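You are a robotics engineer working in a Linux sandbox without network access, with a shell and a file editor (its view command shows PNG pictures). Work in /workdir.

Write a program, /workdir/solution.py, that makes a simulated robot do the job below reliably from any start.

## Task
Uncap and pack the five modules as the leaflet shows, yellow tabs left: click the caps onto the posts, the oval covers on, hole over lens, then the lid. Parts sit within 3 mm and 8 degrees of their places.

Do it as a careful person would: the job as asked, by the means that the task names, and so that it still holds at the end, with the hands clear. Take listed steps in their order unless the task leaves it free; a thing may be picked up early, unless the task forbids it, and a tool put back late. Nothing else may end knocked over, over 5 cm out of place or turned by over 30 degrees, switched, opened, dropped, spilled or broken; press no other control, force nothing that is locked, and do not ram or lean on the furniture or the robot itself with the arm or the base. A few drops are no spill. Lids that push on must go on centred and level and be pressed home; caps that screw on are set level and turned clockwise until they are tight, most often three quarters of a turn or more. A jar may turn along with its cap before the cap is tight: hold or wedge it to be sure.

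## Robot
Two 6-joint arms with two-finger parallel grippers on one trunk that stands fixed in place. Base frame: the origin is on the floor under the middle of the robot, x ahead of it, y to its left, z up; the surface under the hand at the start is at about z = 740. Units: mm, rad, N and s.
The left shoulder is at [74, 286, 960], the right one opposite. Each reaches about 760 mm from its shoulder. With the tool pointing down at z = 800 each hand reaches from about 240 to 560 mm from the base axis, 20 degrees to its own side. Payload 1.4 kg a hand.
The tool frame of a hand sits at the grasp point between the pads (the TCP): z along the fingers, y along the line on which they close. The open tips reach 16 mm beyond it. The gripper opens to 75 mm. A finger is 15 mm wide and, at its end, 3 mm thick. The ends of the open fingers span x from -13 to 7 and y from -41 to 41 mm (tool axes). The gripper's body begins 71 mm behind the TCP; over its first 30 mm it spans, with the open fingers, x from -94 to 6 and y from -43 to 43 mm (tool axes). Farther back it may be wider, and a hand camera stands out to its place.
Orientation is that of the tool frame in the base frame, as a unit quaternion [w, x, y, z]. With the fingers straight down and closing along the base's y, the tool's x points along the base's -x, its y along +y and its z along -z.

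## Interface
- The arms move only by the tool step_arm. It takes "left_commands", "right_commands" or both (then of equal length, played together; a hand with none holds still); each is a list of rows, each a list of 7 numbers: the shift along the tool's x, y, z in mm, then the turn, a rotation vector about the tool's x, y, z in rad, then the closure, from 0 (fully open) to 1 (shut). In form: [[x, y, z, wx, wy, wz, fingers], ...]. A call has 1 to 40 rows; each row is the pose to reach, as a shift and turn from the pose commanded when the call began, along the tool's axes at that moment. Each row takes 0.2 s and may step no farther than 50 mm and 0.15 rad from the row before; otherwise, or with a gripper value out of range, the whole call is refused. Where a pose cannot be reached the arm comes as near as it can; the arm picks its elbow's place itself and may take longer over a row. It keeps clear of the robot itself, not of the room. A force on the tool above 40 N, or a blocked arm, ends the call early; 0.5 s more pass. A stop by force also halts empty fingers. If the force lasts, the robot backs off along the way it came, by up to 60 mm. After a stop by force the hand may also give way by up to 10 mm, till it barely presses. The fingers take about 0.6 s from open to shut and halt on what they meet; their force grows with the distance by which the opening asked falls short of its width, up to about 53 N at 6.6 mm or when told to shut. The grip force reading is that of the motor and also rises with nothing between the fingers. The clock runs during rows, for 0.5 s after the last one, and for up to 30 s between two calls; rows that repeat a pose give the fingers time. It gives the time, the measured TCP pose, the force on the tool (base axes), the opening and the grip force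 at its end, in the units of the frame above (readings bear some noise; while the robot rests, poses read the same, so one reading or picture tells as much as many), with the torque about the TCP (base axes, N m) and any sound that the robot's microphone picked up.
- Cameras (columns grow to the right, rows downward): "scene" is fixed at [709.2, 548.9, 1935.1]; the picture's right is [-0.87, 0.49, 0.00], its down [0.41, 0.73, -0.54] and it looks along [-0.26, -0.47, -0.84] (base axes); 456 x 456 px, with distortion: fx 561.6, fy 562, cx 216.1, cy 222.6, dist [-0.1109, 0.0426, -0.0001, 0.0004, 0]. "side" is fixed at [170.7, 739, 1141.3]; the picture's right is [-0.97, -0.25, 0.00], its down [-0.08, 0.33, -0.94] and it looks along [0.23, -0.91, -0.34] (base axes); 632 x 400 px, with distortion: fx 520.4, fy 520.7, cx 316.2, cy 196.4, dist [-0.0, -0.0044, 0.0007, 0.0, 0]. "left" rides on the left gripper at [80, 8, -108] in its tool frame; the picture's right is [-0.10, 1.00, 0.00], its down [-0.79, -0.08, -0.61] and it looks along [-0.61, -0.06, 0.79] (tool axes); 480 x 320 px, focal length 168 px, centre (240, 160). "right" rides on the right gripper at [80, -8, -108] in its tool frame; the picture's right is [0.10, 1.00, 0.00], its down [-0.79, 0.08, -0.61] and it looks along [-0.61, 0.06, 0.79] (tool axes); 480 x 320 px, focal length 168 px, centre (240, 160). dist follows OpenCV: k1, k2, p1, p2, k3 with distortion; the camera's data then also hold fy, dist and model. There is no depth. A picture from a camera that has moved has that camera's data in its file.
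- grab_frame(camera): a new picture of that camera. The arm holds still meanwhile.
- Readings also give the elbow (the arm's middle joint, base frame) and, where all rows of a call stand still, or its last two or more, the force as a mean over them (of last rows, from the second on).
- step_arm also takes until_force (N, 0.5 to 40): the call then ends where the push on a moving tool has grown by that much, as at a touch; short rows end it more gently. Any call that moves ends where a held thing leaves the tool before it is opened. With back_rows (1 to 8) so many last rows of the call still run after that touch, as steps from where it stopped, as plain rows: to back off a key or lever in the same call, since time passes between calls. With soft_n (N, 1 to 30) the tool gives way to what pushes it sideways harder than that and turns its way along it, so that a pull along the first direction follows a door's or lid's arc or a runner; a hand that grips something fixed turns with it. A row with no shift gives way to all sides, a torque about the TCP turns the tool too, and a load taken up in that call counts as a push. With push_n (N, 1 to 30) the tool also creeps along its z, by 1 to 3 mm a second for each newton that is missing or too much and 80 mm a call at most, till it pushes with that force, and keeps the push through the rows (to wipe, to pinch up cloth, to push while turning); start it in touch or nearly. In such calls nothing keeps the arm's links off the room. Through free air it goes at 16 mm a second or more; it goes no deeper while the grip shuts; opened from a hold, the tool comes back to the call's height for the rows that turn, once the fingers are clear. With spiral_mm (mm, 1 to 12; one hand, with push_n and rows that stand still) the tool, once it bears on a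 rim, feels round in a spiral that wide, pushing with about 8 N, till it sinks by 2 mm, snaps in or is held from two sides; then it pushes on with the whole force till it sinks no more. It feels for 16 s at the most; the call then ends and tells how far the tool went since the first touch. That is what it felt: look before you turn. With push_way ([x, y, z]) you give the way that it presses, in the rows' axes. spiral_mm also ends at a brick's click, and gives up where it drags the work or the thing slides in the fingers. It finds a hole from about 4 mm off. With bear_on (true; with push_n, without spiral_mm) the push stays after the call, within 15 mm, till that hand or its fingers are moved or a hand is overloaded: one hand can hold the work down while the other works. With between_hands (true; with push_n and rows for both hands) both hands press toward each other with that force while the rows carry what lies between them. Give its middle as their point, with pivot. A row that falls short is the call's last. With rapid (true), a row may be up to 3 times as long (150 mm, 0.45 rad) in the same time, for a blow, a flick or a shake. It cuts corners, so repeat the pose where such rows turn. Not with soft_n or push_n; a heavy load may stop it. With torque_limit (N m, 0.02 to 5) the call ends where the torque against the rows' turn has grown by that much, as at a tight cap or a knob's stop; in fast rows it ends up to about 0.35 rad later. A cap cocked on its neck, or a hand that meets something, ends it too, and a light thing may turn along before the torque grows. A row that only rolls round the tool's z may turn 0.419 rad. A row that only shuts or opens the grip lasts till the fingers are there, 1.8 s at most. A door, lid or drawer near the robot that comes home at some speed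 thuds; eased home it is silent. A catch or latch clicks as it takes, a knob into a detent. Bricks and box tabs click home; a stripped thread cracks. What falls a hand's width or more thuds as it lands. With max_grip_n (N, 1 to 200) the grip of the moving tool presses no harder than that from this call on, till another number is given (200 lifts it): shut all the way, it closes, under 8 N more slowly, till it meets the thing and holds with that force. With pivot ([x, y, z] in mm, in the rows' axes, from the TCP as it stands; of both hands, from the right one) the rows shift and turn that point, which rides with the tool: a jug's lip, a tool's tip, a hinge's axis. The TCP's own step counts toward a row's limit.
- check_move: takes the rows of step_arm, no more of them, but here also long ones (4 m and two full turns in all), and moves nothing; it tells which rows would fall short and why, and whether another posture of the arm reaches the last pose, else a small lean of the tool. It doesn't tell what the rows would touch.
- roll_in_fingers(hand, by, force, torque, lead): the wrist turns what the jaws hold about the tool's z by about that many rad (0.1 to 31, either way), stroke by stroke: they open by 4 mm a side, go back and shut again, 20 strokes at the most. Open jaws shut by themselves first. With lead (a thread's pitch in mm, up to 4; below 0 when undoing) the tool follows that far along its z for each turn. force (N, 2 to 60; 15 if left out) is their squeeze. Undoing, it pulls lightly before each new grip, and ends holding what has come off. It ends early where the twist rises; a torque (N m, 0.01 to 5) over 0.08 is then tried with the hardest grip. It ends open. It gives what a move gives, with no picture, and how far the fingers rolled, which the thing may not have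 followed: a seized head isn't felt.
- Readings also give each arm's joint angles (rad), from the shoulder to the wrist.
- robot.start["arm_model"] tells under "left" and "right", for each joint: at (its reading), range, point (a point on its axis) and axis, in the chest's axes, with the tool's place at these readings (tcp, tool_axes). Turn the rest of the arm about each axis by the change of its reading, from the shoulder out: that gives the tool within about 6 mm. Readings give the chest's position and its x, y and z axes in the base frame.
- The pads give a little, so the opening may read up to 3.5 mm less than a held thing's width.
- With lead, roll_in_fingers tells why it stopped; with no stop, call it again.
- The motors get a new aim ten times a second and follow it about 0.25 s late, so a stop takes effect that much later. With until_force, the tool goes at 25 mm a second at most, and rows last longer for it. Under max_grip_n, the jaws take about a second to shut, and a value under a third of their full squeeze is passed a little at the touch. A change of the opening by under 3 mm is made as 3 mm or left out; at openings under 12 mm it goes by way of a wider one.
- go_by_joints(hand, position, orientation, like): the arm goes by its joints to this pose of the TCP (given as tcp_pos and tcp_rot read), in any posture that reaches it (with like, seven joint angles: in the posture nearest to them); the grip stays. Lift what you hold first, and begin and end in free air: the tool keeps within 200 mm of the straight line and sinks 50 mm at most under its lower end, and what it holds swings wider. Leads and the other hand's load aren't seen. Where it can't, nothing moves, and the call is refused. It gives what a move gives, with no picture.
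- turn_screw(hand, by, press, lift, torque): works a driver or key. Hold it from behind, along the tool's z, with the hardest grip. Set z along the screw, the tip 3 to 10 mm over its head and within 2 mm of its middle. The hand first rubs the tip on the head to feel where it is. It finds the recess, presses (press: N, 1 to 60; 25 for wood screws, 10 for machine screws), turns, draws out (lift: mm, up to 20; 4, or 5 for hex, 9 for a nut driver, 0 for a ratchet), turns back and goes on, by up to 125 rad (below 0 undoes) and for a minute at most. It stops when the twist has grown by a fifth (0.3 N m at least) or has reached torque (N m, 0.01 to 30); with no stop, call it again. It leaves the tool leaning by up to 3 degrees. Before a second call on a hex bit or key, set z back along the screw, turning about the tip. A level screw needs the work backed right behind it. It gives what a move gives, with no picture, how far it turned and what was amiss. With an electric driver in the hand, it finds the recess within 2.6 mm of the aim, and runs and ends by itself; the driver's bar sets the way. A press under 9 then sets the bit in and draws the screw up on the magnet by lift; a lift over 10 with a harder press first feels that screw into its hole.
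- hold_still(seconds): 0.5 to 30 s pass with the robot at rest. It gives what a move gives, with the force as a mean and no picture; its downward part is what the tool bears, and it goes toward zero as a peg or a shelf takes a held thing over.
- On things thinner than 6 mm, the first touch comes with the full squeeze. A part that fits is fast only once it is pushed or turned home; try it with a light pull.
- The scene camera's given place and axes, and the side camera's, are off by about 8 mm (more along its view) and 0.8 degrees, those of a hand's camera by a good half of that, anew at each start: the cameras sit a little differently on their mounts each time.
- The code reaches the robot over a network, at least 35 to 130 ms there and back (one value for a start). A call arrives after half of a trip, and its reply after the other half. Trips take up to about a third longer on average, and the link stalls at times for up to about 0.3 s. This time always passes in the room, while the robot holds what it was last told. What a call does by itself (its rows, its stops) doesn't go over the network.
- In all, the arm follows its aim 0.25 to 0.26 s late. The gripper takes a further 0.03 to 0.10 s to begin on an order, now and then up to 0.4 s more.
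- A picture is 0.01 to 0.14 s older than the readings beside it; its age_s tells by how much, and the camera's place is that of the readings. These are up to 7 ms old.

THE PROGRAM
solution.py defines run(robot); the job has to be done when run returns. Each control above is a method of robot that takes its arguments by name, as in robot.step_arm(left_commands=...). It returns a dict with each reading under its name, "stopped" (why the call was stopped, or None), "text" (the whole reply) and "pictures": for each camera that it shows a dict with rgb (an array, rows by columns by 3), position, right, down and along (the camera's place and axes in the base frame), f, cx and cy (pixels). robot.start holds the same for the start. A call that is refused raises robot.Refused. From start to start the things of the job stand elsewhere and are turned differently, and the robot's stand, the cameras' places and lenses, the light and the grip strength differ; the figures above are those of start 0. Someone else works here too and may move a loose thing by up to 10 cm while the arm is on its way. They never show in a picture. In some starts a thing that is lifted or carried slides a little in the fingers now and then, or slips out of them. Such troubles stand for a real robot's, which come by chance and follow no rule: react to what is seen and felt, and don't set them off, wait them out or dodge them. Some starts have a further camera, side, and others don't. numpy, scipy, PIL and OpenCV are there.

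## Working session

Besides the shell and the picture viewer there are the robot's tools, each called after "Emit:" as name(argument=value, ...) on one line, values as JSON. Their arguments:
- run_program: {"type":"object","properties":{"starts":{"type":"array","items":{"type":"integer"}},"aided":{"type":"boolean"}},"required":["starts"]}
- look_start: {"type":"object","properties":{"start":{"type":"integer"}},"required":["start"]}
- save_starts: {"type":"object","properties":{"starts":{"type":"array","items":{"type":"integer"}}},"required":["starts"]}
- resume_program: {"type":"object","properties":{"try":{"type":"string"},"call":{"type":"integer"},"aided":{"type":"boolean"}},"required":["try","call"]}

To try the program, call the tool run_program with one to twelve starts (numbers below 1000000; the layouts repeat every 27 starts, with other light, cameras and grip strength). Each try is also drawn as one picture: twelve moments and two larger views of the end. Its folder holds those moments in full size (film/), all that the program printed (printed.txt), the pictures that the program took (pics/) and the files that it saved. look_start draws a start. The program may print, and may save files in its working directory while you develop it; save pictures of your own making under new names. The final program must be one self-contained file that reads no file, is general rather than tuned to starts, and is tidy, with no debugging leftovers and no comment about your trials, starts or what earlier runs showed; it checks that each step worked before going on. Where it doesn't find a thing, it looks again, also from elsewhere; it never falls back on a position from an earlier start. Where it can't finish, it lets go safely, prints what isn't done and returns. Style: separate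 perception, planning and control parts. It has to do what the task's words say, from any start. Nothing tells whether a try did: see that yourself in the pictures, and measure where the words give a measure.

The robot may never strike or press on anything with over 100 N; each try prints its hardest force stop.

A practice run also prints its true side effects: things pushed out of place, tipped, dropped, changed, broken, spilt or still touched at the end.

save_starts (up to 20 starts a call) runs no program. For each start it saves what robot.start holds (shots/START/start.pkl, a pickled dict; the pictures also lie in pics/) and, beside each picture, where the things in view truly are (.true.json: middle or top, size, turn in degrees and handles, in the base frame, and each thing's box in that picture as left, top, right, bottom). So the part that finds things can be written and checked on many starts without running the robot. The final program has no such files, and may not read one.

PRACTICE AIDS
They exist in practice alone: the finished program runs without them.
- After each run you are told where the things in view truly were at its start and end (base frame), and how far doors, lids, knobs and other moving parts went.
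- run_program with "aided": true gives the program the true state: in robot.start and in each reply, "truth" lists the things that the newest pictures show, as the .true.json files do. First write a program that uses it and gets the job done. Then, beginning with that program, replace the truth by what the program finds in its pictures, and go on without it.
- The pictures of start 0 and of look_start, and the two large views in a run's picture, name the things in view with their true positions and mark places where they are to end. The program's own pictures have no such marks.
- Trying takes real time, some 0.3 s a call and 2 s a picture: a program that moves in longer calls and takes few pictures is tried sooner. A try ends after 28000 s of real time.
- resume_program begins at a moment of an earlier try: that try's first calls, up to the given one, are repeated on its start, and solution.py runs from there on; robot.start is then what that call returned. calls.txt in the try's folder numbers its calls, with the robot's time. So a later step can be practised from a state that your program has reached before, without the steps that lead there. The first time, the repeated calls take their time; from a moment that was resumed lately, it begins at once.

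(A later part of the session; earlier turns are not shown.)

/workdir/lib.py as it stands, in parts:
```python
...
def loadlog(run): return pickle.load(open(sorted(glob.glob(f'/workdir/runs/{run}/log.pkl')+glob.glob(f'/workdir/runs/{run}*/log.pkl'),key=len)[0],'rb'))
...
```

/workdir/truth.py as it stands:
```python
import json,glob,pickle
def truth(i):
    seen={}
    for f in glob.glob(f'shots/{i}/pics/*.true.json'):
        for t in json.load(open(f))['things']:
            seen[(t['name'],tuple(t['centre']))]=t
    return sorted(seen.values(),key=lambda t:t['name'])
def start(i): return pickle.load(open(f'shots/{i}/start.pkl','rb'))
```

```bash
cd /workdir && sed -n 285,340p src/f_arm.py; sed -n 135,250p runs/041_start3/dev.txt | cut -c1-150 | sed 's/  */ /g' | grep -v "plate \|held" | head -70
```

```text
            left = ((columns @ changes)[..., 0] - error) ** 2
            jitter = (columns * self.SCATTER * 0.6) ** 2
            cost = left.sum(1) + jitter.sum((1, 2))
            change = changes[1 + cost[1:].argmin(), :, 0]
            self.nudge(change)
        return False

    def nudge(self, change, learn=True):
        direction = np.sign(change)
        play = self.parameters()[Calibration.PLAY]
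        before, ahead = self.q, self.aim_q - self.q
        travel = change + play * (direction - self.slack) * (direction != 0)
        needed = np.abs(self.lead(direction))
        lead = np.where(direction != 0, direction * np.clip(direction * ahead, needed, 1.4 * needed),
                        np.clip(ahead, -0.7 * self.lag[-1], 0.7 * self.lag[1]))
        self.send(self.spaced([before + travel + lead] * 2))
        moved = learn & ((self.q - before) * direction > 0.001)
        for sense in (1, -1):
            felt = np.clip(sense * (self.aim_q - self.q), 0.5 * self.LAG[sense], 1.5 * self.LAG[sense])
            self.lag[sense] = self.lag[sense] + 0.3 * (moved & (direction == sense)) * (felt - self.lag[sense])

    def sweep(self, point):
        """How a point that rides with the tool moves with each of the first three joints."""
        _, points, axes = self.chain.frames(self.q)
        return np.cross(axes, apply(self.chain.forward(self.q), point) - points)[:3].T

    def downward(self, point):
        """The way that this point of the tool goes for each millimetre that the second joint lowers it."""
        way = self.sweep(point)[:, 1]
        return way / -way[2]

    def aim_dip(self, point, mouth, gap, leeway, tries=6):
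        """Nudge the arm until a dip takes this point of the tool through the mouth; true if it was so already."""
        for attempt in range(tries):
            sweep, down = self.sweep(point), self.downward(point)
            away = mouth[:3, 3] - apply(self.tool, point)
            miss = np.linalg.norm((away + away[2] * down) @ mouth[:3, :2] / leeway)
            if miss < (1.4 if attempt == 0 else 1) and abs(away[2] + gap) < 2.2:
                return attempt == 0
            change = np.linalg.solve(sweep, away - gap * down)
            worth = np.abs(change) * np.linalg.norm(sweep, axis=0) > [0.6 * min(leeway), 1.8, 0.6 * min(leeway)]
            self.nudge(np.r_[change * worth, 0, 0, 0])
        return False

    def dip(self, point, height):
        """Lower a point of the tool to this height by the second joint alone: the others' friction cannot lead it astray."""
        self.nudge(np.eye(6)[1] * (height - apply(self.tool, point)[2]) / self.sweep(point)[2, 1], learn=False)

    def set_width(self, width, **options):
        self.closure = float(np.clip(1 - width / self.OPEN, 0, 1))
        return self.send([self.aim_q] * 2, **options)
 deliver cap 4 cost 0.3 True
 in hand 1 [ 0.02 -0.03 -0.13] [ 0.04 -0.53 0. ] askew -0.0
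 in hand 1 [ 0.02 0.01 -0.02] [ 0.01 -0.28 0. ] askew -0.0
 in hand 1 [-0.02 -0.03 -0.19] [ 0.02 -0.22 -0. ] askew -0.0
checkpoint 159 cpu 61
 in hand 1 [-0.01 -0.01 -0.07] [-0.01 -0.16 -0. ] askew -0.0
 DIP cap [0. 0.] calls 7 [ 1.5 2.1 5.3 -0. -0.5 -0.1] 5.4 
 in hand 1 [-0.03 -0.01 0.13] [ 0.01 0.01 -0. ] askew -0.0
 in hand 1 [-0.02 0.02 -0.09] [-0.01 -0.06 -0. ] askew -0.0
checkpoint 167 cpu 61
 in hand 1 [0. 0.02 0.12] [-0.01 0.27 0. ] askew -0.0
 DIP cap [0. 0.] calls 7 [ 1.9 2.6 5.5 -0.8 0.5 -0.1] 5.6 
 in hand 1 [-0.01 0.01 0.16] [-0.02 0.24 0. ] askew -0.0
 in hand 1 [-0. -0.01 -0.05] [ 0.02 -0.36 -0. ] askew -0.0
 in hand 1 [ 0.01 -0.01 0.15] [-0. -0.15 0. ] askew -0.0
 in hand 1 [ 0. 0. -0.17] [ 0. -0.13 -0. ] askew -0.0
 in hand 1 [-0.03 0.02 -0.09] [-0. 0.5 0. ] askew -0.0
 in hand 1 [-0.02 0.05 0.03] [-0.04 0.8 0. ] askew -0.0
 DIP cap [ 1.6 -1.6] calls 15 [-0.1 0.7 3.2 -0.7 2. -0.2] 3.6 
 in hand 1 [-0.02 -0.02 0.28] [-0.01 0.66 0. ] askew -0.0
 in hand 1 [-0.02 0.02 0. ] [-0.01 0.47 -0. ] askew -0.0
 in hand 1 [-0.03 -0.09 0.1 ] [ 0.06 -0.34 -0. ] askew -0.0
 DIP cap [-1.6 -1.6] calls 7 [-0.7 -0.2 -2.2 -1.2 3.7 -0. ] -1.4 
 in hand 1 [ 0. -0.04 0.12] [ 0.03 -0.44 0. ] askew -0.0
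 in hand 1 [ 0. 0.03 -0.07] [-0.01 -0.44 0. ] askew -0.0
 in hand 1 [ 0.01 -0.03 -0.24] [ 0.03 -0.53 -0. ] askew -0.0
 in hand 1 [ 0.01 0.02 -0.02] [ 0. -0.48 0. ] askew -0.0
 in hand 1 [ 0.01 0.02 -0.13] [ 0.01 -0.13 -0. ] askew -0.0
 in hand 1 [ 0. 0.01 -0.19] [-0.01 0.28 0. ] askew -0.0
 DIP cap [0. 1.6] calls 20 [ 2. 2.5 4.9 -0.6 -0.4 0.1] 5.1 
 in hand 1 [0. 0.01 0.04] [-0.01 0.09 0. ] askew -0.0
 in hand 1 [-0.02 0.01 -0.01] [-0.02 0.28 0. ] askew -0.0
 in hand 1 [-0.01 -0.01 0.02] [ 0.01 0.06 -0. ] askew -0.0
 in hand 1 [-0.01 -0.01 0.05] [0. 0.14 0. ] askew -0.0
 DIP cap [1.6 1.6] calls 7 [ 0.9 1.5 4.8 -0.5 0.9 -0.2] 5.0 
 in hand 1 [-0.01 -0.01 0.03] [-0. 0.05 -0. ] askew -0.0
 in hand 1 [0.01 0.02 0.03] [-0.02 -0. -0. ] askew -0.0
 in hand 1 [ 0. 0.03 -0.05] [-0.01 -0.02 -0. ] askew -0.0
 DIP cap [-1.6 1.6] calls 6 [ 2.4 2.4 5.1 -0.8 1.4 -0. ] 5.4 
 in hand 1 [-0.01 -0.02 0.03] [0.01 0.04 0. ] askew -0.0
 in hand 1 [ 0.01 -0.03 -0.11] [ 0.02 -0.5 -0. ] askew -0.0
 in hand 1 [-0.03 0.02 -0.1 ] [-0.01 0.49 -0. ] askew -0.0
 DIP cap [ 0. -3.2] calls 5 [-0.7 1.3 -1.8 -0.4 0.7 0. ] -1.7 
 push 9 [ 3.5 -3.4 10. ] [419.38 69.91 778.58] 23.9
 # 238 step_arm None ['heard: snap']
 push 15 [ 2.1 -2.4 14.9] [419.02 70.07 776.39] 23.2
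 in hand 1 [-0.05 -0. -0.76] [-0.02 0.07 -0. ] askew -0.0
 DOWN cap [-0.8 -0.2 1.5 0.3 0.1 -0.2] 1.5 1
checkpoint 242 cpu 64
 closed 13.3 expected 14.5
```

```bash
cd /workdir && cat lib.py | head -120; grep -n "CAP_ON_POST\|POST_HEIGHT\|^POST\b\|CAP_ON_MODULE\|CAP_BODY" src/b_shapes.py
```

```text
import glob,pickle
for _f in sorted(glob.glob('/workdir/src/[a-y]_*.py')): exec(compile(open(_f).read(),_f,'exec'))
np.set_printoptions(precision=2,suppress=True,linewidth=170)
from truth import *; from mont import mont
def loadlog(run): return pickle.load(open(sorted(glob.glob(f'/workdir/runs/{run}/log.pkl')+glob.glob(f'/workdir/runs/{run}*/log.pkl'),key=len)[0],'rb'))
def logshot(e):
    (side,pic),=e['reply']['pictures'].items()
    if side not in e['arms']: return Shot(pic)
    a=e['arms'][side]; return Shot(pic,a['tool']@a['mount']).masked([apply(a['tool'],h) for h in gripper_hulls(a['width'])])
def crop(shot,centre,half=40,s=5,shapes=(),gamma=1.0):
    c=np.round(centre).astype(int); hx,hy=(half,half) if np.isscalar(half) else half
    im=cv2.getRectSubPix(shot.rgb,(2*hx+1,2*hy+1),(float(c[0]),float(c[1])))
    im=cv2.resize(255*(im/255)**gamma,None,fx=s,fy=s,interpolation=cv2.INTER_CUBIC).clip(0,255).astype(np.uint8)[...,::-1].copy()
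    for k,(shape,T) in enumerate(shapes):
        P,t,_,_=shape.edges(apply(inverse(T),shot.eye)); uv=shot.edge_pixels(T,P,t)[0]
        for u in uv[shot.sees(uv)]: cv2.circle(im,tuple((((u-c+[hx,hy]+.5)*s-.5)*16).clip(-1e5,1e5).astype(int)),16,[(0,255,0),(255,0,255),(255,255,0)][k%3],-1,cv2.LINE_AA,4)
    return im
def shape_ba(make,p,ps,views,iters=4,reach=(3,2,1.5,1.5),faint=5,verbose=True):
    """views: list of [shot,pose,spread,expected]"""
    p=np.array(p,float); p0=p.copy(); ps=np.array(ps,float)
    for it in range(iters):
        sh0=make(p); shs=[make(p+1e-3*np.eye(len(p))[k]) for k in range(len(p))]
        H=np.diag(1/ps**2); g=(p-p0)/ps**2; allr=[]; shares=[]
        for v in views:
            shot,T,sp,ex=v[:4]; f=fit_shape(shot,sh0,T,sp,ex,reaches=(reach[min(it,len(reach)-1)],1.5),faintest=faint); v[1]=T=f.pose; shares.append(f.share)
            eye=apply(inverse(T),shot.eye); P,t,ch,po=sh0.edges(eye); uv,n,_=shot.edge_pixels(T,P,t); seen=shot.sees(uv)
            off=np.zeros(len(uv)); h=np.zeros(len(uv))
            for k in np.unique(ch[seen]):
                m=seen&(ch==k); off[m],h[m]=find_edges(shot.channels[k],uv[m],n[m],reach[min(it,len(reach)-1)],po[m])
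            w=(h>faint)*np.minimum(1,h/(3*faint))/(1+(off/.8)**2)**2/.4**2
            Js=[]
            for s in shs:
                Q=s.edges(eye)[0]; d=((shot.project(apply(T,Q))-uv)*n).sum(1)/1e-3 if len(Q)==len(P) else np.zeros(len(P)); Js.append(np.where(abs(d)<20,d,0))
            Js=np.array(Js).T
            Jp=np.array([((shot.project(apply(T@step_pose(1e-4*e),P))-uv)*n).sum(1)/1e-4 for e in np.eye(6)]).T
            A=Jp.T@(Jp*w[:,None])+np.diag(1/np.square(sp)); B=Js.T@(Jp*w[:,None]); gp=Jp.T@(w*-off)+pose_step(inverse(ex)@T)/np.square(sp)
            H=H+Js.T@(Js*w[:,None])-B@np.linalg.solve(A,B.T); g=g+Js.T@(w*-off)-B@np.linalg.solve(A,gp); allr.append(off[h>faint])
        p=p-np.linalg.solve(H,g)
        if verbose and it in(0,iters-1): print(it,p,'mad %.2f share %.2f'%(1.48*np.median(abs(np.concatenate(allr))),np.mean(shares)))
    if verbose: print('  sd',np.sqrt(np.diag(np.linalg.inv(H))))
    return p
def show_views(views,shape,n=24,half=30,s=4,cols=6,gamma=.6,out='v/a.png',step=1):
    mont([crop(v[0],v[0].project(apply(v[1],shape.corners.mean(0))),half,s,[(shape,v[1])],gamma) for v in views[::step][:n]],cols,out)
def last_pics(run,n=6,cols=2,s=1.5,skip=0,box=None,gamma=1.,out='v/a.png'):
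    P=[e for e in loadlog(run) if e['name']=='grab_frame']; P=P[len(P)-n-skip:len(P)-skip]; ims=[]
    for e in P:
        (k,p),=e['reply']['pictures'].items(); im=p['rgb'][...,::-1]
        if box and k in('left','right'): im=im[box[1]:box[3],box[0]:box[2]]; f=s
        else: f=s*((box[2]-box[0]) if box else 480)/im.shape[1]
        ims.append(cv2.resize((255*(im/255.)**gamma).astype(np.uint8),None,fx=f,fy=f,interpolation=cv2.INTER_CUBIC))
    mont(ims,cols,out,['%d %s'%(e['n'],e['args']['camera']) for e in P])
def hand_shots(run,skip=16):
    return [(e,logshot(e)) for e in [e for e in loadlog(run) if e['name']=='grab_frame' and e['args']['camera'] in('left','right')][skip:]]
def tpose(t): return flat_pose(*t['centre'][:2],t['foot_top_z'][0],t['yaw']*DEG)
def vis(sh,shape,T):
    P=shape.edges(apply(inverse(T),sh.eye))[0]; W=apply(T,P); return (sh.sees(sh.project(W))&(apply(inverse(sh.camera),W)[:,2]>30)).mean()
import sys as _s, types as _t
_m=_t.ModuleType('sol'); _s.modules['sol']=_m
def _kind(name): return next(v for v in globals().values() if isinstance(v, Kind) and v.name == name)
for _k,_v in list(globals().items()):
    if isinstance(_v,type) or _k=='_kind': setattr(_m,_k,_v)
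def loadfits(run):
    Lg={e['n']:e for e in loadlog(run)}; F=pickle.load(open(sorted(glob.glob(f'/workdir/runs/{run}/fits.pkl')+glob.glob(f'/workdir/runs/{run}*/fits.pkl'),key=len)[0],'rb'))
    class D(dict):
        def shot(s):
            e=Lg[s['n']]; (k,p),=e['reply']['pictures'].items(); sh=Shot(p,s['camera']); sh.hidden=np.unpackbits(s['hidden'])[:sh.hidden.size].reshape(sh.hidden.shape); return sh
        def truth(s): return Lg[s['n']]['reply'].get('truth',[])
    return [D(f) for f in F if f['n'] in Lg and Lg[f['n']]['name']=='grab_frame']
def show_fits(F,half=30,s=5,cols=6,gamma=.6,start=False):
    ims=[]
    for f in F:
        sh=f.shot(); ims.append(crop(sh,sh.project(apply(f['pose'],f['shape'].corners.mean(0))),half,s,[(f['shape'],f['pose'])]+([(f['shape'],f['start'])] if start else []),gamma))
    mont(ims,cols,'v/a.png',['%d %.2f %d'%(f['n'],f['share'],f['matched']) for f in F])
def ck(run,n):
    return pickle.load(open(glob.glob(f'/workdir/runs/{run}*/ck{n}.pkl')[0],'rb'))[0]
def dbg(*a): print(*a)
def show(*a): pass
def checkpoint(*a,**k): pass
269:POST_HEIGHT, CAP_ON_POST, CAP_ON_MODULE = 17.9, 11.7, 11.0
276:POST = Solid(stack(circle(12.62, 1.6), [(4.1, 17.85), (1.88, 15.6), (0, 9.1), (0, 0)]), 30, BLUE)
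279:CAP_BODY = stack(circle(12.29, 1.6), [(2.54, 10.6), (0.23, 6.4), (0, 5.0), (0, 0)])
292:CAP = Kind("cap", Shape(Solid(CAP_BODY), CAP_DISC), ROUND, 10.6, 0, 1.0, 35, steepest=31)
294:              Shape(Solid([CAP_BODY[0] + CAP_ON_MODULE * UP, CAP_BODY[1] + CAP_ON_MODULE * UP, MODULE_BASE[-1]]),
295:                    Placed(CAP_DISC, pose(CAP_ON_MODULE * UP))), ROUND, 21.6, 0, 11.5, 35, steepest=31)
```

```bash
cd /workdir && cat > t.py <<'E'
from lib import *
L=loadlog('041_start3')
for e in L:
    if 152<=e['n']<=172 or 228<=e['n']<=240:
        a=e['arms']['left']; r=e['reply']
        print(e['n'],e['name'][:5],a['tool'][:3,3].round(1),'lag',((a['aim']-a['q'])*1e3).round(0),'F',r.get('left_force'), 'q2 %.3f'%a['q'][1])
E
python t.py
```

```text
152 grab_ [362.5  85.6 887.4] lag [ -7. -25.   8.  29. -17. -16.] F None q2 0.436
153 step_ [421.8  56.  819.1] lag [ -413.  -298.   914. -1354.  -982.  1092.] F [-5.2, 4.3, 1.7] q2 0.709
154 step_ [418.3  68.5 797.6] lag [-102. -130.  153. -200. -240.  282.] F [0.4, -1.3, 1.2] q2 0.870
155 grab_ [417.9  68.3 798. ] lag [  3.  20.   6. -16.  13. -10.] F None q2 0.870
156 step_ [422.9  66.5 790. ] lag [  3.  -0.   8.  17.   1. -12.] F [-2.3, 2.5, 1.0] q2 0.890
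157 grab_ [422.9  66.5 790. ] lag [  3.  30. -16. -14.  17.  10.] F None q2 0.890
158 step_ [421.9  66.9 787.9] lag [  2.  25. -18. -14.  17.   9.] F [0.2, -0.5, 5.0] q2 0.895
159 grab_ [421.9  66.9 787.9] lag [  2.  32.  14. -14.  12.   7.] F None q2 0.895
160 step_ [421.8  67.2 787.5] lag [  1.  30.  14. -15.  10.   6.] F [-2.2, 2.1, 6.6] q2 0.897
161 grab_ [421.8  67.2 787.5] lag [  1.  54.   9. -15.  10.   6.] F None q2 0.897
162 step_ [420.6  68.2 790.2] lag [  2.  59.  16. -34.   9.   6.] F [1.4, -0.7, -2.2] q2 0.892
163 grab_ [420.6  68.2 790.2] lag [  2. -35. -19.  22.   9.   6.] F None q2 0.892
164 step_ [420.7  68.3 787.5] lag [  1. -47. -16.  25.   9.   7.] F [-2.4, 2.5, 0.3] q2 0.903
165 step_ [421.2  67.7 786.8] lag [  1.  25. -20.  14.   9.   6.] F [-4.9, 4.3, 1.2] q2 0.907
166 step_ [421.8  67.2 787.9] lag [  2.  29. -20.   6.   9.   6.] F [-4.6, 3.5, 0.3] q2 0.908
167 grab_ [421.8  67.2 787.9] lag [  2.  19. -23.   6.   9.   6.] F None q2 0.908
168 step_ [422.6  66.5 787.9] lag [  1.  12. -12.  -1.   9.   6.] F [-4.9, 3.5, 3.9] q2 0.914
169 grab_ [422.6  66.5 787.9] lag [ 1. 45. -5. -1.  9.  6.] F None q2 0.914
170 step_ [422.7  66.3 792. ] lag [  2.  49.  12. -24.   8.   7.] F [-1.3, 0.1, -2.5] q2 0.911
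171 grab_ [422.7  66.3 792. ] lag [  2. -37. -13.  16.   8.   7.] F None q2 0.911
172 step_ [419.6  68.2 783.8] lag [ -0. -27. -67.  73.  12.   0.] F [4.7, -3.3, -0.6] q2 0.901
228 step_ [423.5  67.3 787.5] lag [-9. 18. 17. 11. 10.  7.] F [-2.7, 0.7, 6.5] q2 0.922
229 grab_ [423.5  67.3 787.5] lag [-6. 50.  9. 11. 10.  7.] F None q2 0.922
230 step_ [422.8  68.3 790.7] lag [-4. 57. 15. -6. 10.  7.] F [0.1, -0.1, -2.4] q2 0.915
231 grab_ [422.8  68.3 790.7] lag [ -4. -39. -18.  22.  10.   7.] F None q2 0.915
232 step_ [419.2  67.3 787.5] lag [-10.   0. -99. 103.  27.   5.] F [4.6, -3.5, -1.2] q2 0.875
233 grab_ [419.2  67.3 787.5] lag [  7. -32.   9. -18. -15.  10.] F None q2 0.875
234 step_ [418.4  68.9 780.4] lag [  6. -53.   9. -11. -23.  12.] F [-0.8, 0.9, 5.5] q2 0.897
235 grab_ [418.4  68.9 780.4] lag [  3.  33.   8.  -9. -20.   9.] F None q2 0.897
236 step_ [419.6  69.6 780.3] lag [ 10.  41.  -1.   2. -20.  10.] F [3.2, -3.7, 2.5] q2 0.889
237 step_ [419.4  69.9 778.6] lag [ -5. -19.  15. -33. -17. -11.] F [3.5, -3.4, 10.0] q2 0.888
238 step_ [419.   70.1 776.4] lag [ -5.  27.  26. -47. -51.  -6.] F [2.1, -2.4, 14.9] q2 0.887
239 step_ [419.7  69.8 778. ] lag [ -6.  62.  40. -68. -81.  -5.] F [1.7, -3.2, 2.2] q2 0.883
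240 grab_ [419.7  69.8 778. ] lag [-1.  4. -0. -2. -5.  0.] F None q2 0.883
```

```bash
cd /workdir && for s in 3 4 5 6; do echo == $s; grep -n "closed\|TROUBLE\|touch\|meeting" runs/041_start$s/dev.txt | cut -c1-130 | sed 's/  */ /g; s/expected/e/; s/holder moved.*//; s/the fingers did not close on the module/NOCLOSE/; s/the module has shifted in the fingers/SHIFT/' | sed 's/^[0-9]*: *//' | head -44 | tr '\n' ';' ; echo; done
```

```text
== 3
closed 43.7 e 44.3;closed 24.5 e 24.8;meeting [380. 0. 870.] [-0.17 0.96 0.22];touch: gap 0.3 ;closed 23.9 e 24.8;closed 13.3 e 14.5;TROUBLE the capped module is not where it was;closed 24.8 e 24.8;meeting [340. 0. 870.] [-0.17 0.96 0.22];touch: gap 0.7 ;closed 23.9 e 24.8;closed 13.9 e 15.0;TROUBLE SHIFT;closed 24.8 e 24.8;meeting [340. 0. 870.] [-0.17 0.96 0.22];touch: gap -0.4 ;closed 23.9 e 24.8;closed 22.6 e 15.2;TROUBLE NOCLOSE;closed 22.9 e 15.2;TROUBLE NOCLOSE;closed 22.3 e 15.1;TROUBLE NOCLOSE;closed 28.2 e 15.1;TROUBLE NOCLOSE;closed 28.2 e 15.1;TROUBLE NOCLOSE;closed 22.3 e 15.1;
== 4
closed 43.7 e 44.3;closed 24.3 e 24.8;meeting [340. 0. 870.] [0. 0.98 0.22];touch: gap -0.8 ;closed 23.9 e 24.8;closed 22.4 e 14.5;TROUBLE NOCLOSE;closed 22.4 e 14.4;TROUBLE NOCLOSE;closed 13.7 e 14.4;TROUBLE SHIFT;closed 24.7 e 24.8;meeting [340. 0. 870.] [0. 0.98 0.22];touch: gap -0.7 ;closed 23.9 e 24.8;closed 14.1 e 14.4;closed 25.1 e 24.8;closed 25.1 e 24.8;meeting [340. 0. 870.] [0. 0.98 0.22];touch: gap -0.3 ;closed 23.9 e 24.8;closed 13.7 e 14.5;closed 25.5 e 24.8;closed 25.1 e 24.8;meeting [340. 0. 870.] [0. 0.98 0.22];touch: gap -0.6 ;closed 23.9 e 24.8;closed 13.7 e 14.5;TROUBLE SHIFT;closed 23.6 e 24.8;closed 24.7 e 24.8;meeting [380. 0. 870.] [0. 0.98 0.22];touch: gap -1.1 ;closed 23.9 e 24.8;closed 13.3 e 14.5;TROUBLE SHIFT;closed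 24.7 e 24.8;closed 13.3 e 14.1;TROUBLE SHIFT;closed 13.7 e 14.1;TROUBLE SHIFT;closed 13.7 e 14.0;TROUBLE the module does not go all the way in;closed 23.9 e 14.1;
== 5
closed 43.6 e 45.7;closed 23.2 e 24.8;meeting [380. 0. 870.] [-0.17 0.96 0.22];touch: gap 0.8 ;closed 24.0 e 24.8;closed 13.6 e 14.2;closed 24.8 e 24.8;meeting [380. 0. 870.] [-0.17 0.96 0.22];touch: gap 0.7 ;closed 23.8 e 24.8;closed 22.0 e 14.4;TROUBLE NOCLOSE;closed 22.4 e 14.3;TROUBLE NOCLOSE;closed 22.0 e 14.4;TROUBLE NOCLOSE;closed 28.0 e 14.4;TROUBLE NOCLOSE;closed 22.0 e 14.4;TROUBLE NOCLOSE;closed 27.8 e 14.4;
== 6
closed 43.6 e 44.7;closed 24.9 e 24.8;meeting [380. 0. 870.] [-0.17 0.96 0.22];touch: gap 1.6 ;closed 24.0 e 24.8;closed 13.5 e 14.5;closed 24.9 e 24.8;meeting [380. 0. 870.] [-0.17 0.96 0.22];touch: gap 2.5 ;closed 24.0 e 24.8;closed 24.1 e 14.2;TROUBLE NOCLOSE;closed 13.3 e 14.0;closed 24.1 e 24.8;meeting [340. 0. 870.] [-0.17 0.96 0.22];touch: gap 1.9 ;closed 23.9 e 24.8;closed 13.5 e 14.7;TROUBLE SHIFT;closed 24.2 e 24.8;meeting [340. 0. 870.] [-0.17 0.96 0.22];touch: gap 1.5 ;closed 23.9 e 24.8;closed 13.5 e 14.7;TROUBLE SHIFT;closed 25.1 e 24.8;closed 24.7 e 24.8;meeting [340. 0. 870.] [-0.17 0.96 0.22];touch: gap 2.6 ;closed 23.8 e 24.8;closed 13.5 e 14.6;closed 24.6 e 24.8;closed 13.1 e 15.8;TROUBLE SHIFT;closed 13.2 e 14.0;TROUBLE the module does not go all the way in;closed 13.5 e 14.0;TROUBLE SHIFT;closed 13.5 e 14.0;TROUBLE SHIFT;closed 13.1 e 14.0;TROUBLE SHIFT;closed 14.3 e 14.2;TROUBLE SHIFT;
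```

```bash
cd /workdir && cat > t.py <<'E'
from lib import *
L=loadlog('041_start5')
i=[k for k,e in enumerate(L) if e['n']==L[-1]['n']][0]
import re
for e in L:
    if 345<=e['n']<=368:
        a=e['arms']['left']; b=e['arms']['right']; r=e['reply']
        T=[t for t in r.get('truth',[]) if t['name'].startswith('sample') and t['centre'][2]>800]
        print(e['n'],e['name'][:5],a['tool'][:3,3].round(1),a['width'],b['tool'][:3,3].round(1),b['width'],[(t['centre'],t['tilt']) for t in T])
E
python t.py; sed -n 1,400p runs/041_start5/dev.txt | grep -n "checkpoint\|TROUBLE" | tail -12
```

```text
345 step_ [322.4 442.2 896.2] 37.4 [379.   -6.1 871.5] 23.8 [([382.0, 9.0, 868.0], 77)]
346 step_ [322.  442.6 896.3] 37.4 [384.8 -25.2 864.6] 23.8 [([387.0, -10.0, 861.0], 76)]
347 step_ [322.1 442.9 896.4] 37.4 [378.7  -4.  870. ] 23.8 [([381.0, 12.0, 867.0], 76)]
348 step_ [322.1 443.  896.5] 37.4 [377.   -5.6 868.4] 23.8 [([379.0, 10.0, 865.0], 76)]
349 step_ [322.1 443.  896.5] 37.4 [377.3  -5.5 869.8] 23.8 [([379.0, 11.0, 867.0], 76)]
350 step_ [423.2 176.5 856.5] 37.4 [377.5  -5.6 870.1] 23.8 [([379.0, 10.0, 867.0], 76)]
351 step_ [365.7  83.8 883.1] 37.4 [377.6  -5.7 870.2] 23.8 [([380.0, 10.0, 867.0], 76)]
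352 step_ [368.3  47.3 868.1] 37.4 [377.6  -5.7 870.5] 23.8 [([380.0, 10.0, 867.0], 76)]
353 grab_ [368.3  47.3 868.1] 37.4 [377.6  -5.7 870.5] 23.8 [([380.0, 10.0, 867.0], 76)]
354 step_ [373.1  28.6 863.1] 37.4 [377.8  -5.8 870.7] 23.8 [([380.0, 10.0, 867.0], 76)]
355 step_ [375.2  26.6 870.7] 37.4 [377.8  -5.8 870.8] 23.8 [([380.0, 10.0, 867.0], 76)]
356 step_ [372.7  27.3 861.9] 37.4 [377.8  -5.9 870.8] 23.8 [([380.0, 10.0, 867.0], 76)]
357 step_ [375.1  26.5 868.3] 37.4 [378.   -6.1 870.8] 23.8 [([380.0, 10.0, 867.0], 76)]
358 step_ [375.1  26.9 869.4] 37.4 [378.1  -6.1 870.9] 23.8 [([380.0, 10.0, 868.0], 76)]
359 step_ [375.3  27.  870.7] 22.0 [379.6  -6.4 872.3] 23.8 [([382.0, 9.0, 869.0], 76)]
360 step_ [375.7  27.1 870.8] 37.2 [379.6  -6.5 872.3] 23.8 [([382.0, 9.0, 869.0], 76)]
361 step_ [370.2  69.1 883.6] 37.2 [379.6  -6.5 872.4] 23.8 [([382.0, 9.0, 869.0], 76)]
362 step_ [412.3 348.  853.7] 37.2 [379.7  -6.6 872.5] 23.8 [([382.0, 9.0, 869.0], 76)]
363 step_ [322.3 442.3 896.9] 37.2 [379.7  -6.6 872.8] 23.8 [([382.0, 9.0, 869.0], 76)]
364 step_ [322.1 442.8 897.1] 37.2 [384.3 -24.6 865.5] 23.8 [([387.0, -9.0, 862.0], 76)]
365 step_ [322.2 443.1 897.2] 37.2 [377.4  -4.9 868.9] 23.8 [([380.0, 10.0, 866.0], 76)]
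366 step_ [322.3 443.2 897.2] 37.2 [378.   -5.4 869.4] 23.8 [([380.0, 11.0, 866.0], 76)]
367 step_ [422.2 175.4 855.3] 37.2 [378.4  -5.5 869.8] 23.8 [([380.0, 11.0, 867.0], 76)]
368 step_ [364.6  83.5 884. ] 37.2 [378.7  -5.5 870.2] 23.8 [([380.0, 11.0, 867.0], 76)]
193:checkpoint 267 cpu 64
240:checkpoint 308 cpu 65
243:TROUBLE the fingers did not close on the module
244:checkpoint 323 cpu 66
247:TROUBLE the fingers did not close on the module
248:checkpoint 343 cpu 66
251:TROUBLE the fingers did not close on the module
252:checkpoint 361 cpu 67
255:TROUBLE the fingers did not close on the module
256:checkpoint 377 cpu 67
259:TROUBLE the fingers did not close on the module
260:checkpoint 395 cpu 67
```

```bash
cd /workdir && cat src/e_plan.py
```

```text
# ======================================================================================
# Planning: grasps, places and ways
# ======================================================================================

SAFE_Z = TABLE_Z + 50.0         # only the leaflet and the robot reach higher than this
ROBOT_BODY = [Block(pose([0, 0, 780]), 163, 700, 75)] + [Block(pose([60, y, 850]), 70, 70, 210, 70) for y in (-300, 300)]
TABLE = Block(pose([0, 0, TABLE_Z - 200]), 2000, 2000, 200)
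FINGER_SECTIONS = [(16, -7, 2.0), (10, -12, 3.4), (2, -18, 4.6), (-8, -26, 6.2), (-18, -35, 9), (-30, -45, 14),
                   (-45, -58, 20), (-66, -94, 23)]       # z, x of the slanted edge, thickness
FINGER_POINTS = np.array([(x, side * y, z, side) for z, edge, thickness in FINGER_SECTIONS for side in (-1, 1)
                          for x in np.linspace(edge, 6.6, 3) for y in (0, thickness)])
BODY_POINTS = np.vstack([grid([-94, -44, 6], [-55, 0, 55], [-75, -110]), grid([-85, -5], [-40, 40], [-160, -210]),
                         [(x, y, z) for x, z in ((71, -115), (89, -101), (85, -132), (102, -119)) for y in (-22, 22)]])
HAND_POINTS = np.vstack([FINGER_POINTS, np.column_stack([BODY_POINTS, np.zeros(len(BODY_POINTS))])])
TIP_CORNER = np.array([7.0, 0.0, 16.0])
FLIP = pose(axes=rotation([np.pi, 0, 0]))


class Trouble(Exception):
    """A step did not go as planned."""


class Lost(Trouble):
    """A thing is no longer where it was thought to be."""

    def __init__(self, thing, how):
        super().__init__(f"the {thing.kind.name} {how}")
        self.thing = thing


def hand_points(tools, width):
    local = HAND_POINTS[:, :3] + np.multiply.outer(np.asarray(width, float) / 2, HAND_POINTS[:, 3])[..., None] * [0, 1, 0]
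    return local @ np.swapaxes(tools[..., :3, :3], -1, -2) + tools[..., None, :3, 3]


def hand_blocks(arm):
    """The hand, and the wrist behind it, as obstacles for the other arm."""
    return [Block(arm.tool @ pose([-12, 0, -20]), 19, arm.width / 2 + 8, 36),
            Block(arm.tool @ pose([-44, 0, -250]), 52, 55, 230), Block(arm.tool @ pose([55, 0, -136]), 50, 22, 36)]


def top_grasp(yaw, lean, low, along=0.0):
    """The tool's pose in the frame of a thing that it takes from above, tips down to the height low."""
    axes = tool_axes(yaw, lean)
    behind = 7.0 * (1 - lean / (45 * DEG))
    return pose(np.array([along - behind * np.cos(yaw), -behind * np.sin(yaw), low]) - axes @ TIP_CORNER, axes)


def under_grasp(yaw, lean, height):
    """The tool's pose in the frame of a thing that it takes from below, the middle of its tips at this height."""
    return pose([0, 0, height]) @ FLIP @ pose(axes=tool_axes(yaw, lean)) @ pose([0, 0, -14])


def hook(kind, holds):
    """The tilt with which a load enters its seat: a cover leads with the end that is away from the camera."""
    angle = 9 * DEG * (kind is COVER) * np.sign(holds[..., 1, 0])
    return pose(axes=rotation(np.multiply.outer(angle, [1.0, 0, 0])))


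class Grasps:
    """Ways to hold a thing: the tool's poses in its frame before and after closing, the openings and costs."""

    def __init__(self, kind, grips, gaps, costs, holds=None):
        self.kind, self.grips, self.gaps, self.costs = kind, grips, gaps, costs
        on_ends = np.abs(kind.askew(grips)) > 60 * DEG
        self.holds = np.where(on_ends[..., None, None], grips, kind.squared(grips)) if holds is None else holds
        self.openings, self.widths = kind.width(grips) + 2 * gaps, kind.width(self.holds)

    def __getitem__(self, index):
        return Grasps(self.kind, self.grips[index], self.gaps[index], self.costs[index], self.holds[index])

    def fit_to_seat(self, mount):
        """Whether the thing is held square and deep enough, and a lid so that the camera sees both its ends."""
        kind, holds = self.kind, self.holds
        fit = (np.abs(kind.askew(holds)) < 6 * DEG) & (apply(holds, [TIP_CORNER])[:, 0, 2] < kind.height - 4.5)
        if kind is LID:
            ends = apply(inverse(holds @ mount), grid([-92, 92], [0], [kind.height]))
            fit &= (ends[..., 1] > -0.85 * ends[..., 2]).all(1) & (np.abs(holds[:, 0, 3]) < 45)
        return fit

    @classmethod
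    @functools.cache
    def of(cls, kind, tight=False):
        """Grasps from above. The tight ones open less, take a cover by its upper edge, or tilt away to the side."""
        leans = np.arange(-22.5 * DEG if kind.long else 0, kind.steepest, 7.5 * DEG)
        yaws, offsets = ([0, np.pi], span(75, 15)) if kind.long else (np.arange(24) * 15 * DEG, [0])
        gaps = [6.0, 3.5] if not tight else [5.0] if kind is LID else [3.0, 1.5]
        raises = [0, 3.5] if tight and kind is COVER else [0]
        sways = np.array([-11, -6, 6, 11]) * DEG if tight and kind is LID else [0]
        yaw, lean, along, gap, up, sway = grid(yaws, leans, offsets, gaps, raises, sways).T
        grips = np.array([top_grasp(*values) for values in zip(yaw, lean, 0 * up, along)])
        grips = pose(np.outer(kind.low + up + 15 * np.abs(sway), UP), rotation(np.outer(sway, [1, 0, 0]))) @ grips
        askew = np.abs(kind.askew(grips)) / (45 * DEG)
        costs = (1.5 * (lean / (45 * DEG)) ** 2 + 0.3 * (lean < 0) + (along / 50) ** 2 + np.minimum(2.5 * askew ** 2, 2.0)
                 + 0.2 * (6 - gap) + 0.3 * up + 200 * sway ** 2)
        return cls(kind, grips, gap, costs)[(askew < 1.01) | (askew > 1.99)]

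    @classmethod
    def held(cls, arm):
        grips = inverse(arm.load_pose)[None]
        return cls(arm.load.kind, grips, np.array([3.5]), np.zeros(1), grips)

    @classmethod
    def on_top(cls, kind):
        """Poses in which the shut finger tips stand on the middle of the thing's top."""
        yaw, lean = grid(np.arange(24) * 15 * DEG, np.array([0, -10, 10, 20, 30]) * DEG).T
        axes = np.array([tool_axes(*values) for values in zip(yaw, lean)])
        tips = np.column_stack([7 * np.sign(lean), 0 * lean, 16 + 0 * lean])
        grips = pose(kind.height * UP - (axes @ tips[..., None])[..., 0], axes)
        return cls(kind, grips, -kind.width(grips) / 2, 3 * np.abs(lean))

    @classmethod
    def facing(cls, kind, held):
        """Grasps from the far side of a thing that is held with this grip, the fingers crossed."""
        closing = np.arctan2(held[1, 1], held[0, 1])
        if held[2, 2] < 0:
            grips = [under_grasp(turn - closing, lean, 5.0) for turn, lean in grid([0, np.pi], [-30 * DEG, -20 * DEG])]
        else:
            grips = [top_grasp(turn + closing, lean, kind.low + 2) for turn, lean in grid([0, np.pi], [0, 15 * DEG])]
        return cls(kind, np.array(grips), np.full(4, 10.0), np.zeros(4))


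class Carry:
    """A plan to carry a thing: the arm, its grasp, and the pose in which the thing is set down."""

    def __init__(self, cost=np.inf, arm=None, grasp=None, goal=None, final=False):
        self.cost, self.arm, self.grasp, self.goal, self.final = cost, arm, grasp, goal, final


def equal_poses(kind, frame):
    """The poses in which a thing is as good as in this one."""
    return frame @ pose(axes=rotation(np.arange(0, TURN - 0.01, kind.period or 15 * DEG)[:, None] * UP))


class Planner:
    def __init__(self, scene, arms):
        self.scene, self.arms = scene, arms

    def other(self, arm):
        return self.arms[arm is self.arms[0]]

    # ---- costs

    @staticmethod
    def strain(arm, tools):
        """Zero for a pose that is easy to reach, infinite for one that is not within reach."""
        q, short = arm.rough_joints(tools)
        margin = arm.chain.margin(q)
        return np.where((short > 0) | (margin < 0.08), np.inf, 4 * np.maximum(0.4 - margin, 0))

    @staticmethod
    def gaps(tools, width, blocks):
        """For each block and each pose, the distance between the hand and that block."""
        points = hand_points(tools, width)
        gaps = np.full((len(blocks), len(tools)), 99.0)
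        for k, block in enumerate(blocks):
            near = block.distance(tools[:, :3, 3]) < 250
            gaps[k, near] = block.distance(points[near]).min(-1)
        return gaps

    def crowding(self, tools, width, thing, floor):
        """The cost of the hand's nearness to anything but the thing and the floor that it stands on."""
        higher = [block for block in self.scene.floors() if TABLE_Z + 2 * block.half[2] > floor + 3]
        gaps = self.gaps(tools, width, self.scene.blocks([thing]) + higher)
        body = apply(tools, BODY_POINTS)
        headroom = np.min([block.distance(body).min(-1) for block in self.scene.blocks([thing]) + [TABLE]], axis=0)
        cost = (np.maximum(1 - gaps / 5, 0) ** 2).sum(0) * 2.5 + np.maximum(1 - headroom / 20, 0) ** 2 * 3
        return np.where((gaps.min(0) < -2) | (headroom < 4), np.inf, cost)

    def cramped(self, arm, tools, width=40.0):
        """The cost of the hand's nearness to the robot's body, which the robot judges by its own readings."""
        true, read = (self.gaps(frames, width, ROBOT_BODY).min(0) for frames in (tools, arm.chain.forward(arm.rough_joints(tools)[0])))
        return np.where((true < 10) | (read < 14), np.inf, np.maximum(28 - read, 0) / 3)

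    def take_costs(self, arm, thing, grasps):
        tools = thing.level @ grasps.grips
        costs = grasps.costs + np.maximum(self.strain(arm, tools), self.strain(arm, raised(tools, 45)))
        fair = np.isfinite(costs)
        costs[fair] += self.crowding(tools[fair], grasps.openings[fair], thing, thing.place[2])
        fair = np.isfinite(costs)
        costs[fair] += np.max([self.cramped(arm, raised(tools[fair], height), grasps.openings[fair]) for height in (0, 25)], axis=0)
        return costs

    def put_costs(self, arm, thing, grasps, goals):
        """For each grasp, the cost of setting the thing down in the best of the goals, and that goal."""
        tools = goals @ grasps.holds[:, None]
        entering = raised(goals @ (hook(thing.kind, grasps.holds) @ grasps.holds)[:, None], 10)
        costs = np.max([self.strain(arm, frames) for frames in (tools, entering, raised(tools, 45))], axis=0)
        beyond = costs > np.sort(costs, axis=1)[:, [min(len(goals) - 1, 7)]]
        fair = np.isfinite(costs) & ~beyond
        widths = np.broadcast_to(grasps.widths[:, None] + 7, costs.shape)
        costs[fair] += self.crowding(tools[fair], widths[fair], thing, goals[0, 2, 3])
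        costs[fair] += self.cramped(arm, tools[fair])
        costs[beyond | ~grasps.fit_to_seat(arm.mount)[:, None]] = np.inf
        return costs.min(1), goals[costs.argmin(1)]

    # ---- carrying

    def free_spots(self, thing):
        """Poses on the table or in a tray with room all round."""
        half_x, half_y, _ = thing.kind.size
        yaws = np.arange(0, thing.kind.period or 0.01, 15 * DEG) if thing.kind.long else [0]
        spots = step_pose(grid(np.arange(275, 540, 20.0), span(400, 20), [TABLE_Z + 9], [0], [0], yaws))
        outline = apply(spots, stack(rounded_box(half_x, half_y, 0, 8.0), [(0, 0)])[0])
        room = np.min([block.distance(outline * [1, 1, 0] + [0, 0, z]).min(-1) for z in (TABLE_Z + 3, TABLE_Z + 10)
                       for block in self.scene.blocks([thing]) + self.scene.floors()[-1:]], axis=0)
        spots = spots[(room > 16) & (outline[..., 0].min(-1) > 235)]
        spots[:, 2, 3] = [self.scene.floor_at(place) for place in spots[:, :3, 3]]
        return spots, 0.5 * np.maximum(1 - room[(room > 16) & (outline[..., 0].min(-1) > 235)] / 32, 0)

    def takings(self, thing):
        """The arms that can take the thing, or the one that has it, with their grasps and costs."""
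        for arm in self.arms:
            if arm.load is thing:
                return [(arm, Grasps.held(arm), np.zeros(1))]
        options = []
        for grasps in (Grasps.of(thing.kind), Grasps.of(thing.kind, tight=True)):
            for arm in (arm for arm in self.arms if arm.load is None):
                costs = self.take_costs(arm, thing, grasps)
                if np.isfinite(costs).any():
                    options.append((arm, grasps[np.isfinite(costs)], costs[np.isfinite(costs)]))
            if any(costs.min() < 3 for _, _, costs in options):
                break
        return options

    def lift(self, thing):
        """The easiest way to pick the thing up."""
        return min((Carry(costs.min(), arm, grasps[costs.argmin()]) for arm, grasps, costs in self.takings(thing)),
                   key=lambda plan: plan.cost, default=Carry())

    def direct(self, thing, seat, takings):
        best = Carry()
        for arm, grasps, costs in takings:
            more, goals = self.put_costs(arm, thing, grasps, equal_poses(thing.kind, seat))
            k = (costs + more).argmin()
            if costs[k] + more[k] < best.cost:
                best = Carry(costs[k] + more[k], arm, grasps[k], goals[k], True)
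        return best

    def relay(self, thing, seat, takings):
        """Set the thing down on a free spot, from where it is easy to bring to its seat."""
        spots, narrow = self.free_spots(thing)
        chosen = np.argsort(narrow + np.linalg.norm(spots[:, :3, 3] - seat[:3, 3], axis=1) / 400)[:60]
        turns = np.array([0, np.pi]) if thing.kind.long else np.arange(0, TURN, 20 * DEG)
        frames = (spots[chosen, None] @ pose(axes=rotation(turns[:, None] * UP))).reshape(-1, 4, 4)
        grasps, onward = Grasps.of(thing.kind), np.full(len(frames), 12.0)
        grasps = grasps[grasps.gaps > 5]
        for arm in self.arms:
            costs = grasps.costs + self.put_costs(arm, thing, grasps, equal_poses(thing.kind, seat))[0]
            good = np.argsort(costs)[:24]
            onward = np.minimum(onward, (costs[good] + self.strain(arm, frames[:, None] @ grasps.grips[good])).min(1))
        onward += np.repeat(narrow[chosen] + np.arange(len(chosen)) / 200, len(turns))
        best = Carry()
        for arm, grasps, costs in takings:
            good = np.argsort(costs)[:24]
            total = onward[:, None] + costs[good] + self.strain(arm, frames[:, None] @ grasps.holds[good])
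            spot, k = np.unravel_index(np.argsort(total, axis=None)[:200], total.shape)
            tools = frames[spot] @ grasps.holds[good[k]]
            total = total[spot, k] + self.crowding(tools, grasps.widths[good[k]] + 7, thing, TABLE_Z) + self.cramped(arm, tools)
            n = total.argmin()
            if total[n] < best.cost:
                best = Carry(total[n], arm, grasps[good[k[n]]], frames[spot[n]])
        return best

    def carry(self, thing, seat):
        """The next leg of the thing's way to its seat."""
        takings = self.takings(thing)
        plan = self.direct(thing, seat, takings)
        if plan.cost > 4.0:
            detour = self.relay(thing, seat, takings)
            plan = detour if detour.cost + 2.5 < plan.cost else plan
        return plan

    def parking(self, arm):
        """The nearest free spot on which the arm can set its load down."""
        thing, grasps = arm.load, Grasps.held(arm)
        spots, narrow = self.free_spots(thing)
        turns = np.array([0, np.pi]) if thing.kind.long else np.arange(0, TURN, 20 * DEG)
        frames = (spots[:, None] @ pose(axes=rotation(turns[:, None] * UP))).reshape(-1, 4, 4)
        tools = frames @ grasps.holds[0]
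        costs = np.repeat(narrow, len(turns)) + self.strain(arm, tools) + np.linalg.norm((tools - arm.tool)[:, :3] @ [50, 0, 0, 1], axis=1) / 200
        good = np.argsort(costs)[:100]
        costs = costs[good] + self.crowding(tools[good], grasps.widths[0] + 7, thing, TABLE_Z) + self.cramped(arm, tools[good])
        if not np.isfinite(costs).any():
            raise Trouble(f"there is no room to set the {thing.kind.name} down")
        return frames[good[costs.argmin()]]

    def touch_spot(self, arm, goal):
        """A bare place on or before the plate, where the load can be stood for a moment, or None."""
        places = apply(self.scene.plate, grid([-37.0, -135.0], span(100, 11.25), [0]))
        frames = pose([[*place[:2], self.scene.floor_at(place)] for place in places], goal[:3, :3])
        tools, blocks = frames @ inverse(arm.load_pose), self.scene.blocks([arm.load])
        outline = apply(frames, stack(rounded_box(*arm.load.kind.size, 4.0), [(0, 2)])[0])
        room = np.min([block.distance(outline).min(-1) for block in blocks + self.scene.floors()[:-1]], axis=0)
        costs = self.strain(arm, tools) + self.crowding(tools, arm.width, arm.load, TABLE_Z + PLATE_TOP)
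        costs += np.maximum(1 - room / 8, 0) + np.linalg.norm((frames - goal)[:, :3, 3], axis=1) / 100
        costs += np.where(room < 2.5, np.inf, self.cramped(arm, tools))
        return frames[costs.argmin()] if costs.min() < 6 else None

    def over_tray(self, arm):
        """A tool pose that holds the lid before the red of a tray, or None."""
        if not self.scene.trays:
            return None
        steps = step_pose(grid(span(40, 20), span(40, 20), [38], [0], [0], np.arange(0, TURN, 15 * DEG)))
        costs, tools = [], []
        for frame, half in self.scene.trays:
            tools.append(frame @ steps @ inverse(arm.load_pose))
            eye, ends = (tools[-1] @ arm.mount)[:, None, :3, 3], apply(frame @ steps, grid([-92, 92], [-25, 25], [19]))
            behind = eye + (ends - eye) * (eye[..., 2:] - TABLE_Z - TRAY_FLOOR) / (eye - ends)[..., 2:]
            outside = np.maximum(Block(frame, *half, 40).distance(behind + 8 * UP) + 15, 0)
            costs.append((outside * (100 / np.linalg.norm(ends - eye, axis=2)) ** 3).sum(1) / 10)
        costs, tools = np.concatenate(costs), np.concatenate(tools)
        costs += self.strain(arm, tools) + self.cramped(arm, tools) + np.linalg.norm(tools[:, :3, 0] - arm.tool[:3, 0], axis=1) / 4
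        costs[self.gaps(tools, arm.width, self.scene.blocks([arm.load])).min(0) < 10] = np.inf
        return tools[costs.argmin()] if np.isfinite(costs.min()) else None

    def press(self, thing):
        """The best way to set the finger tips on the thing's top."""
        grasps = Grasps.on_top(thing.kind)
        options = [(arm, self.take_costs(arm, thing, grasps)) for arm in self.arms if arm.load is None]
        return min((Carry(costs.min(), arm, grasps[costs.argmin()]) for arm, costs in options if np.isfinite(costs).any()),
                   key=lambda plan: plan.cost, default=Carry())

    def meeting(self, holder, takes):
        """Where in the air the other hand can best take the holder's load: its pose and which grip."""
        taker, upright = self.other(holder), inverse(holder.load_pose)[2, 2] < 0
        toward = holder.chain.mirror * (1 if upright else -1)
        x, bearing, tilt, spin = grid([340, 380], span(40 * DEG, 10 * DEG), np.arange(55, 100, 7.5) * DEG,
                                      np.arange(0, TURN, 10 * DEG)).T
        axes = rotation(np.outer(bearing, UP)) @ rotation(np.outer(-toward * tilt, [1, 0, 0])) @ rotation(np.outer(spin, UP))
        frames = pose(np.column_stack([x, 0 * x, 870 + 0 * x]), axes)
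        held = self.strain(holder, frames @ inverse(holder.load_pose))
        frames, held = frames[np.isfinite(held)], held[np.isfinite(held)]
        back = pose([0, 0, -60 if upright else 60])
        total = held[:, None] + takes.costs + np.maximum(self.strain(taker, frames[:, None] @ takes.grips),
                                                         self.strain(taker, frames[:, None] @ back @ takes.grips))
        place, k = np.unravel_index(np.argsort(total, axis=None)[:200], total.shape)
        total, blocks = total[place, k], self.scene.blocks([holder.load]) + [TABLE] + ROBOT_BODY
        for tools in (frames[place] @ inverse(holder.load_pose), frames[place] @ takes.grips[k], frames[place] @ back @ takes.grips[k]):
            total += 4 * np.maximum(1 - self.gaps(tools, 45.0, blocks).min(0) / 30, 0) ** 2
        if not len(total) or total.min() > 8:
            raise Trouble("the hands find no place to meet")
        return frames[place[total.argmin()]], takes[k[total.argmin()]]

    def square_grip(self, arm, kind, place, grip):
        """The grip, turned about the thing's axis so that the pads meet its flat sides well enough."""
        turns = span(180 * DEG, 5 * DEG)
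        grips = pose(axes=rotation(turns[:, None] * UP)) @ grip
        tools = np.array([place @ grips, place @ pose(60 * UP) @ grips])
        costs = self.strain(arm, tools).max(0) + 0.5 * np.abs(turns) + (kind.askew(grips) / (25 * DEG)) ** 2
        blocks = self.scene.blocks(self.scene.things) + self.scene.floors() + [TABLE] + ROBOT_BODY
        return grips[(costs + 4 * np.maximum(1 - self.gaps(tools[0], 40.0, blocks).min(0) / 30, 0) ** 2).argmin()]

    # ---- looking

    def view(self, arm, target, distance, turn=0.0, lean=0.0, off=16 * DEG):
        """A tool pose from which the camera sees the target, as near to the wishes as may be, or None."""
        turns, leans = grid(span(90 * DEG, 15 * DEG), np.arange(-20, 51, 5) * DEG).T
        bearing = np.arctan2(*(target - arm.chain.base)[1::-1])
        tilt = rotation(np.outer(leans, [np.sin(bearing), -np.cos(bearing), 0]))
        axes = tilt @ rotation(np.outer(bearing + turns, UP)) @ FINGERS_DOWN
        tools = pose(target - distance * axes @ [-np.sin(off), 0, np.cos(off)] - axes @ arm.mount[:3, 3], axes)
        costs = self.strain(arm, tools) + self.cramped(arm, tools) + np.abs(turns - turn) + 2 * np.abs(leans - lean)
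        blocks = self.scene.blocks([arm.load]) + ROBOT_BODY + hand_blocks(self.other(arm))
        costs[(self.gaps(tools, arm.width, blocks).min(0) < 20) | (hand_points(tools, arm.width)[..., 2].min(-1) < SAFE_Z - 10)] = np.inf
        return tools[costs.argmin()] if np.isfinite(costs.min()) else None

    def square_on(self, arm, target):
        """The turn of a view that looks straight across the plate."""
        return yaw_of(self.scene.plate) - np.arctan2(*(target - arm.chain.base)[1::-1])

    def side_view(self, arm, tool):
        """A pose above and beside a grasp, for a first close look at the thing."""
        tools = raised(tool, 60) @ pose(np.outer([35, -35, 0], [0, 1, 0]))
        gaps = self.gaps(tools, 60.0, self.scene.blocks(self.scene.things) + ROBOT_BODY).min(0)
        costs = np.minimum(self.strain(arm, tools) + self.cramped(arm, tools), 50) + np.maximum(15 - gaps, 0)
        return tools[(costs + [0, 0, 2]).argmin()]

    # ---- ways

    def lowest(self, arm, tools):
        points = hand_points(tools, arm.width)[..., 2].min(-1)
        return points if arm.load is None else np.minimum(points, apply(tools @ arm.load_pose, arm.load.kind.shape.corners)[..., 2].min(-1) - 8)

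    def aloft(self, arm, tools):
        return shifted(tools, np.maximum(SAFE_Z - self.lowest(arm, tools), 0)[..., None] * UP)

    def route(self, arm, goal):
        """Postures that take the hand up, across and down to the goal, clear of everything."""
        here, there = self.aloft(arm, arm.tool), self.aloft(arm, goal)
        first, last = arm.joints_for(here)[0], arm.joints_for(there)[0]
        blocks = self.scene.blocks(self.scene.things) + ROBOT_BODY + hand_blocks(self.other(arm))
        enough = min(15.0, self.gaps(np.array([here, there]), arm.width, blocks).min() - 1)
        detours = [[]] + [[arm.joints_for(arm.station(bearing, radius, height))[0] * [1, 1, 1, 1, 1, 0] + share * np.eye(6)[5]
                           for bearing, share in stops]
                          for radius, height in ((330, 860), (280, 950))
                          for stops in ([((first[0] + last[0]) / 2, (first[5] + last[5]) / 2)], [(first[0], first[5])],
                                        [(last[0], last[5])], [(first[0], first[5]), (last[0], last[5])])]
        best, widest = None, -np.inf
        for stops in detours:
            knots = [first, *stops, last]
            path = np.vstack([np.linspace(a, b, int(np.abs(b - a).max() / 0.09) + 2)[1:] for a, b in zip(knots[:-1], knots[1:])])
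            tools = arm.tool_at(path, 0.0)
            sagging = self.lowest(arm, tools) < SAFE_Z - 1
            tools = self.aloft(arm, tools)
            path[sagging] = arm.joints_for(tools[sagging])[0] if sagging.any() else path[sagging]
            gap = min(self.gaps(tools, arm.width, blocks).min(), self.gaps(arm.chain.forward(path), arm.width, ROBOT_BODY).min())
            if gap > widest:
                best, widest = path, gap
            if gap >= enough:
                break
        if widest < min(enough, 0):
            raise Trouble(f"the {arm.side} hand finds no free way")
        ends = [arm.joints_for(between(a, b, np.linspace(0, 1, int(abs(b[2, 3] - a[2, 3]) / 20) + 2)[1:]))[0]
                for a, b in ((arm.tool, here), (there, goal))]
        return np.vstack([ends[0], best, ends[1]])
```

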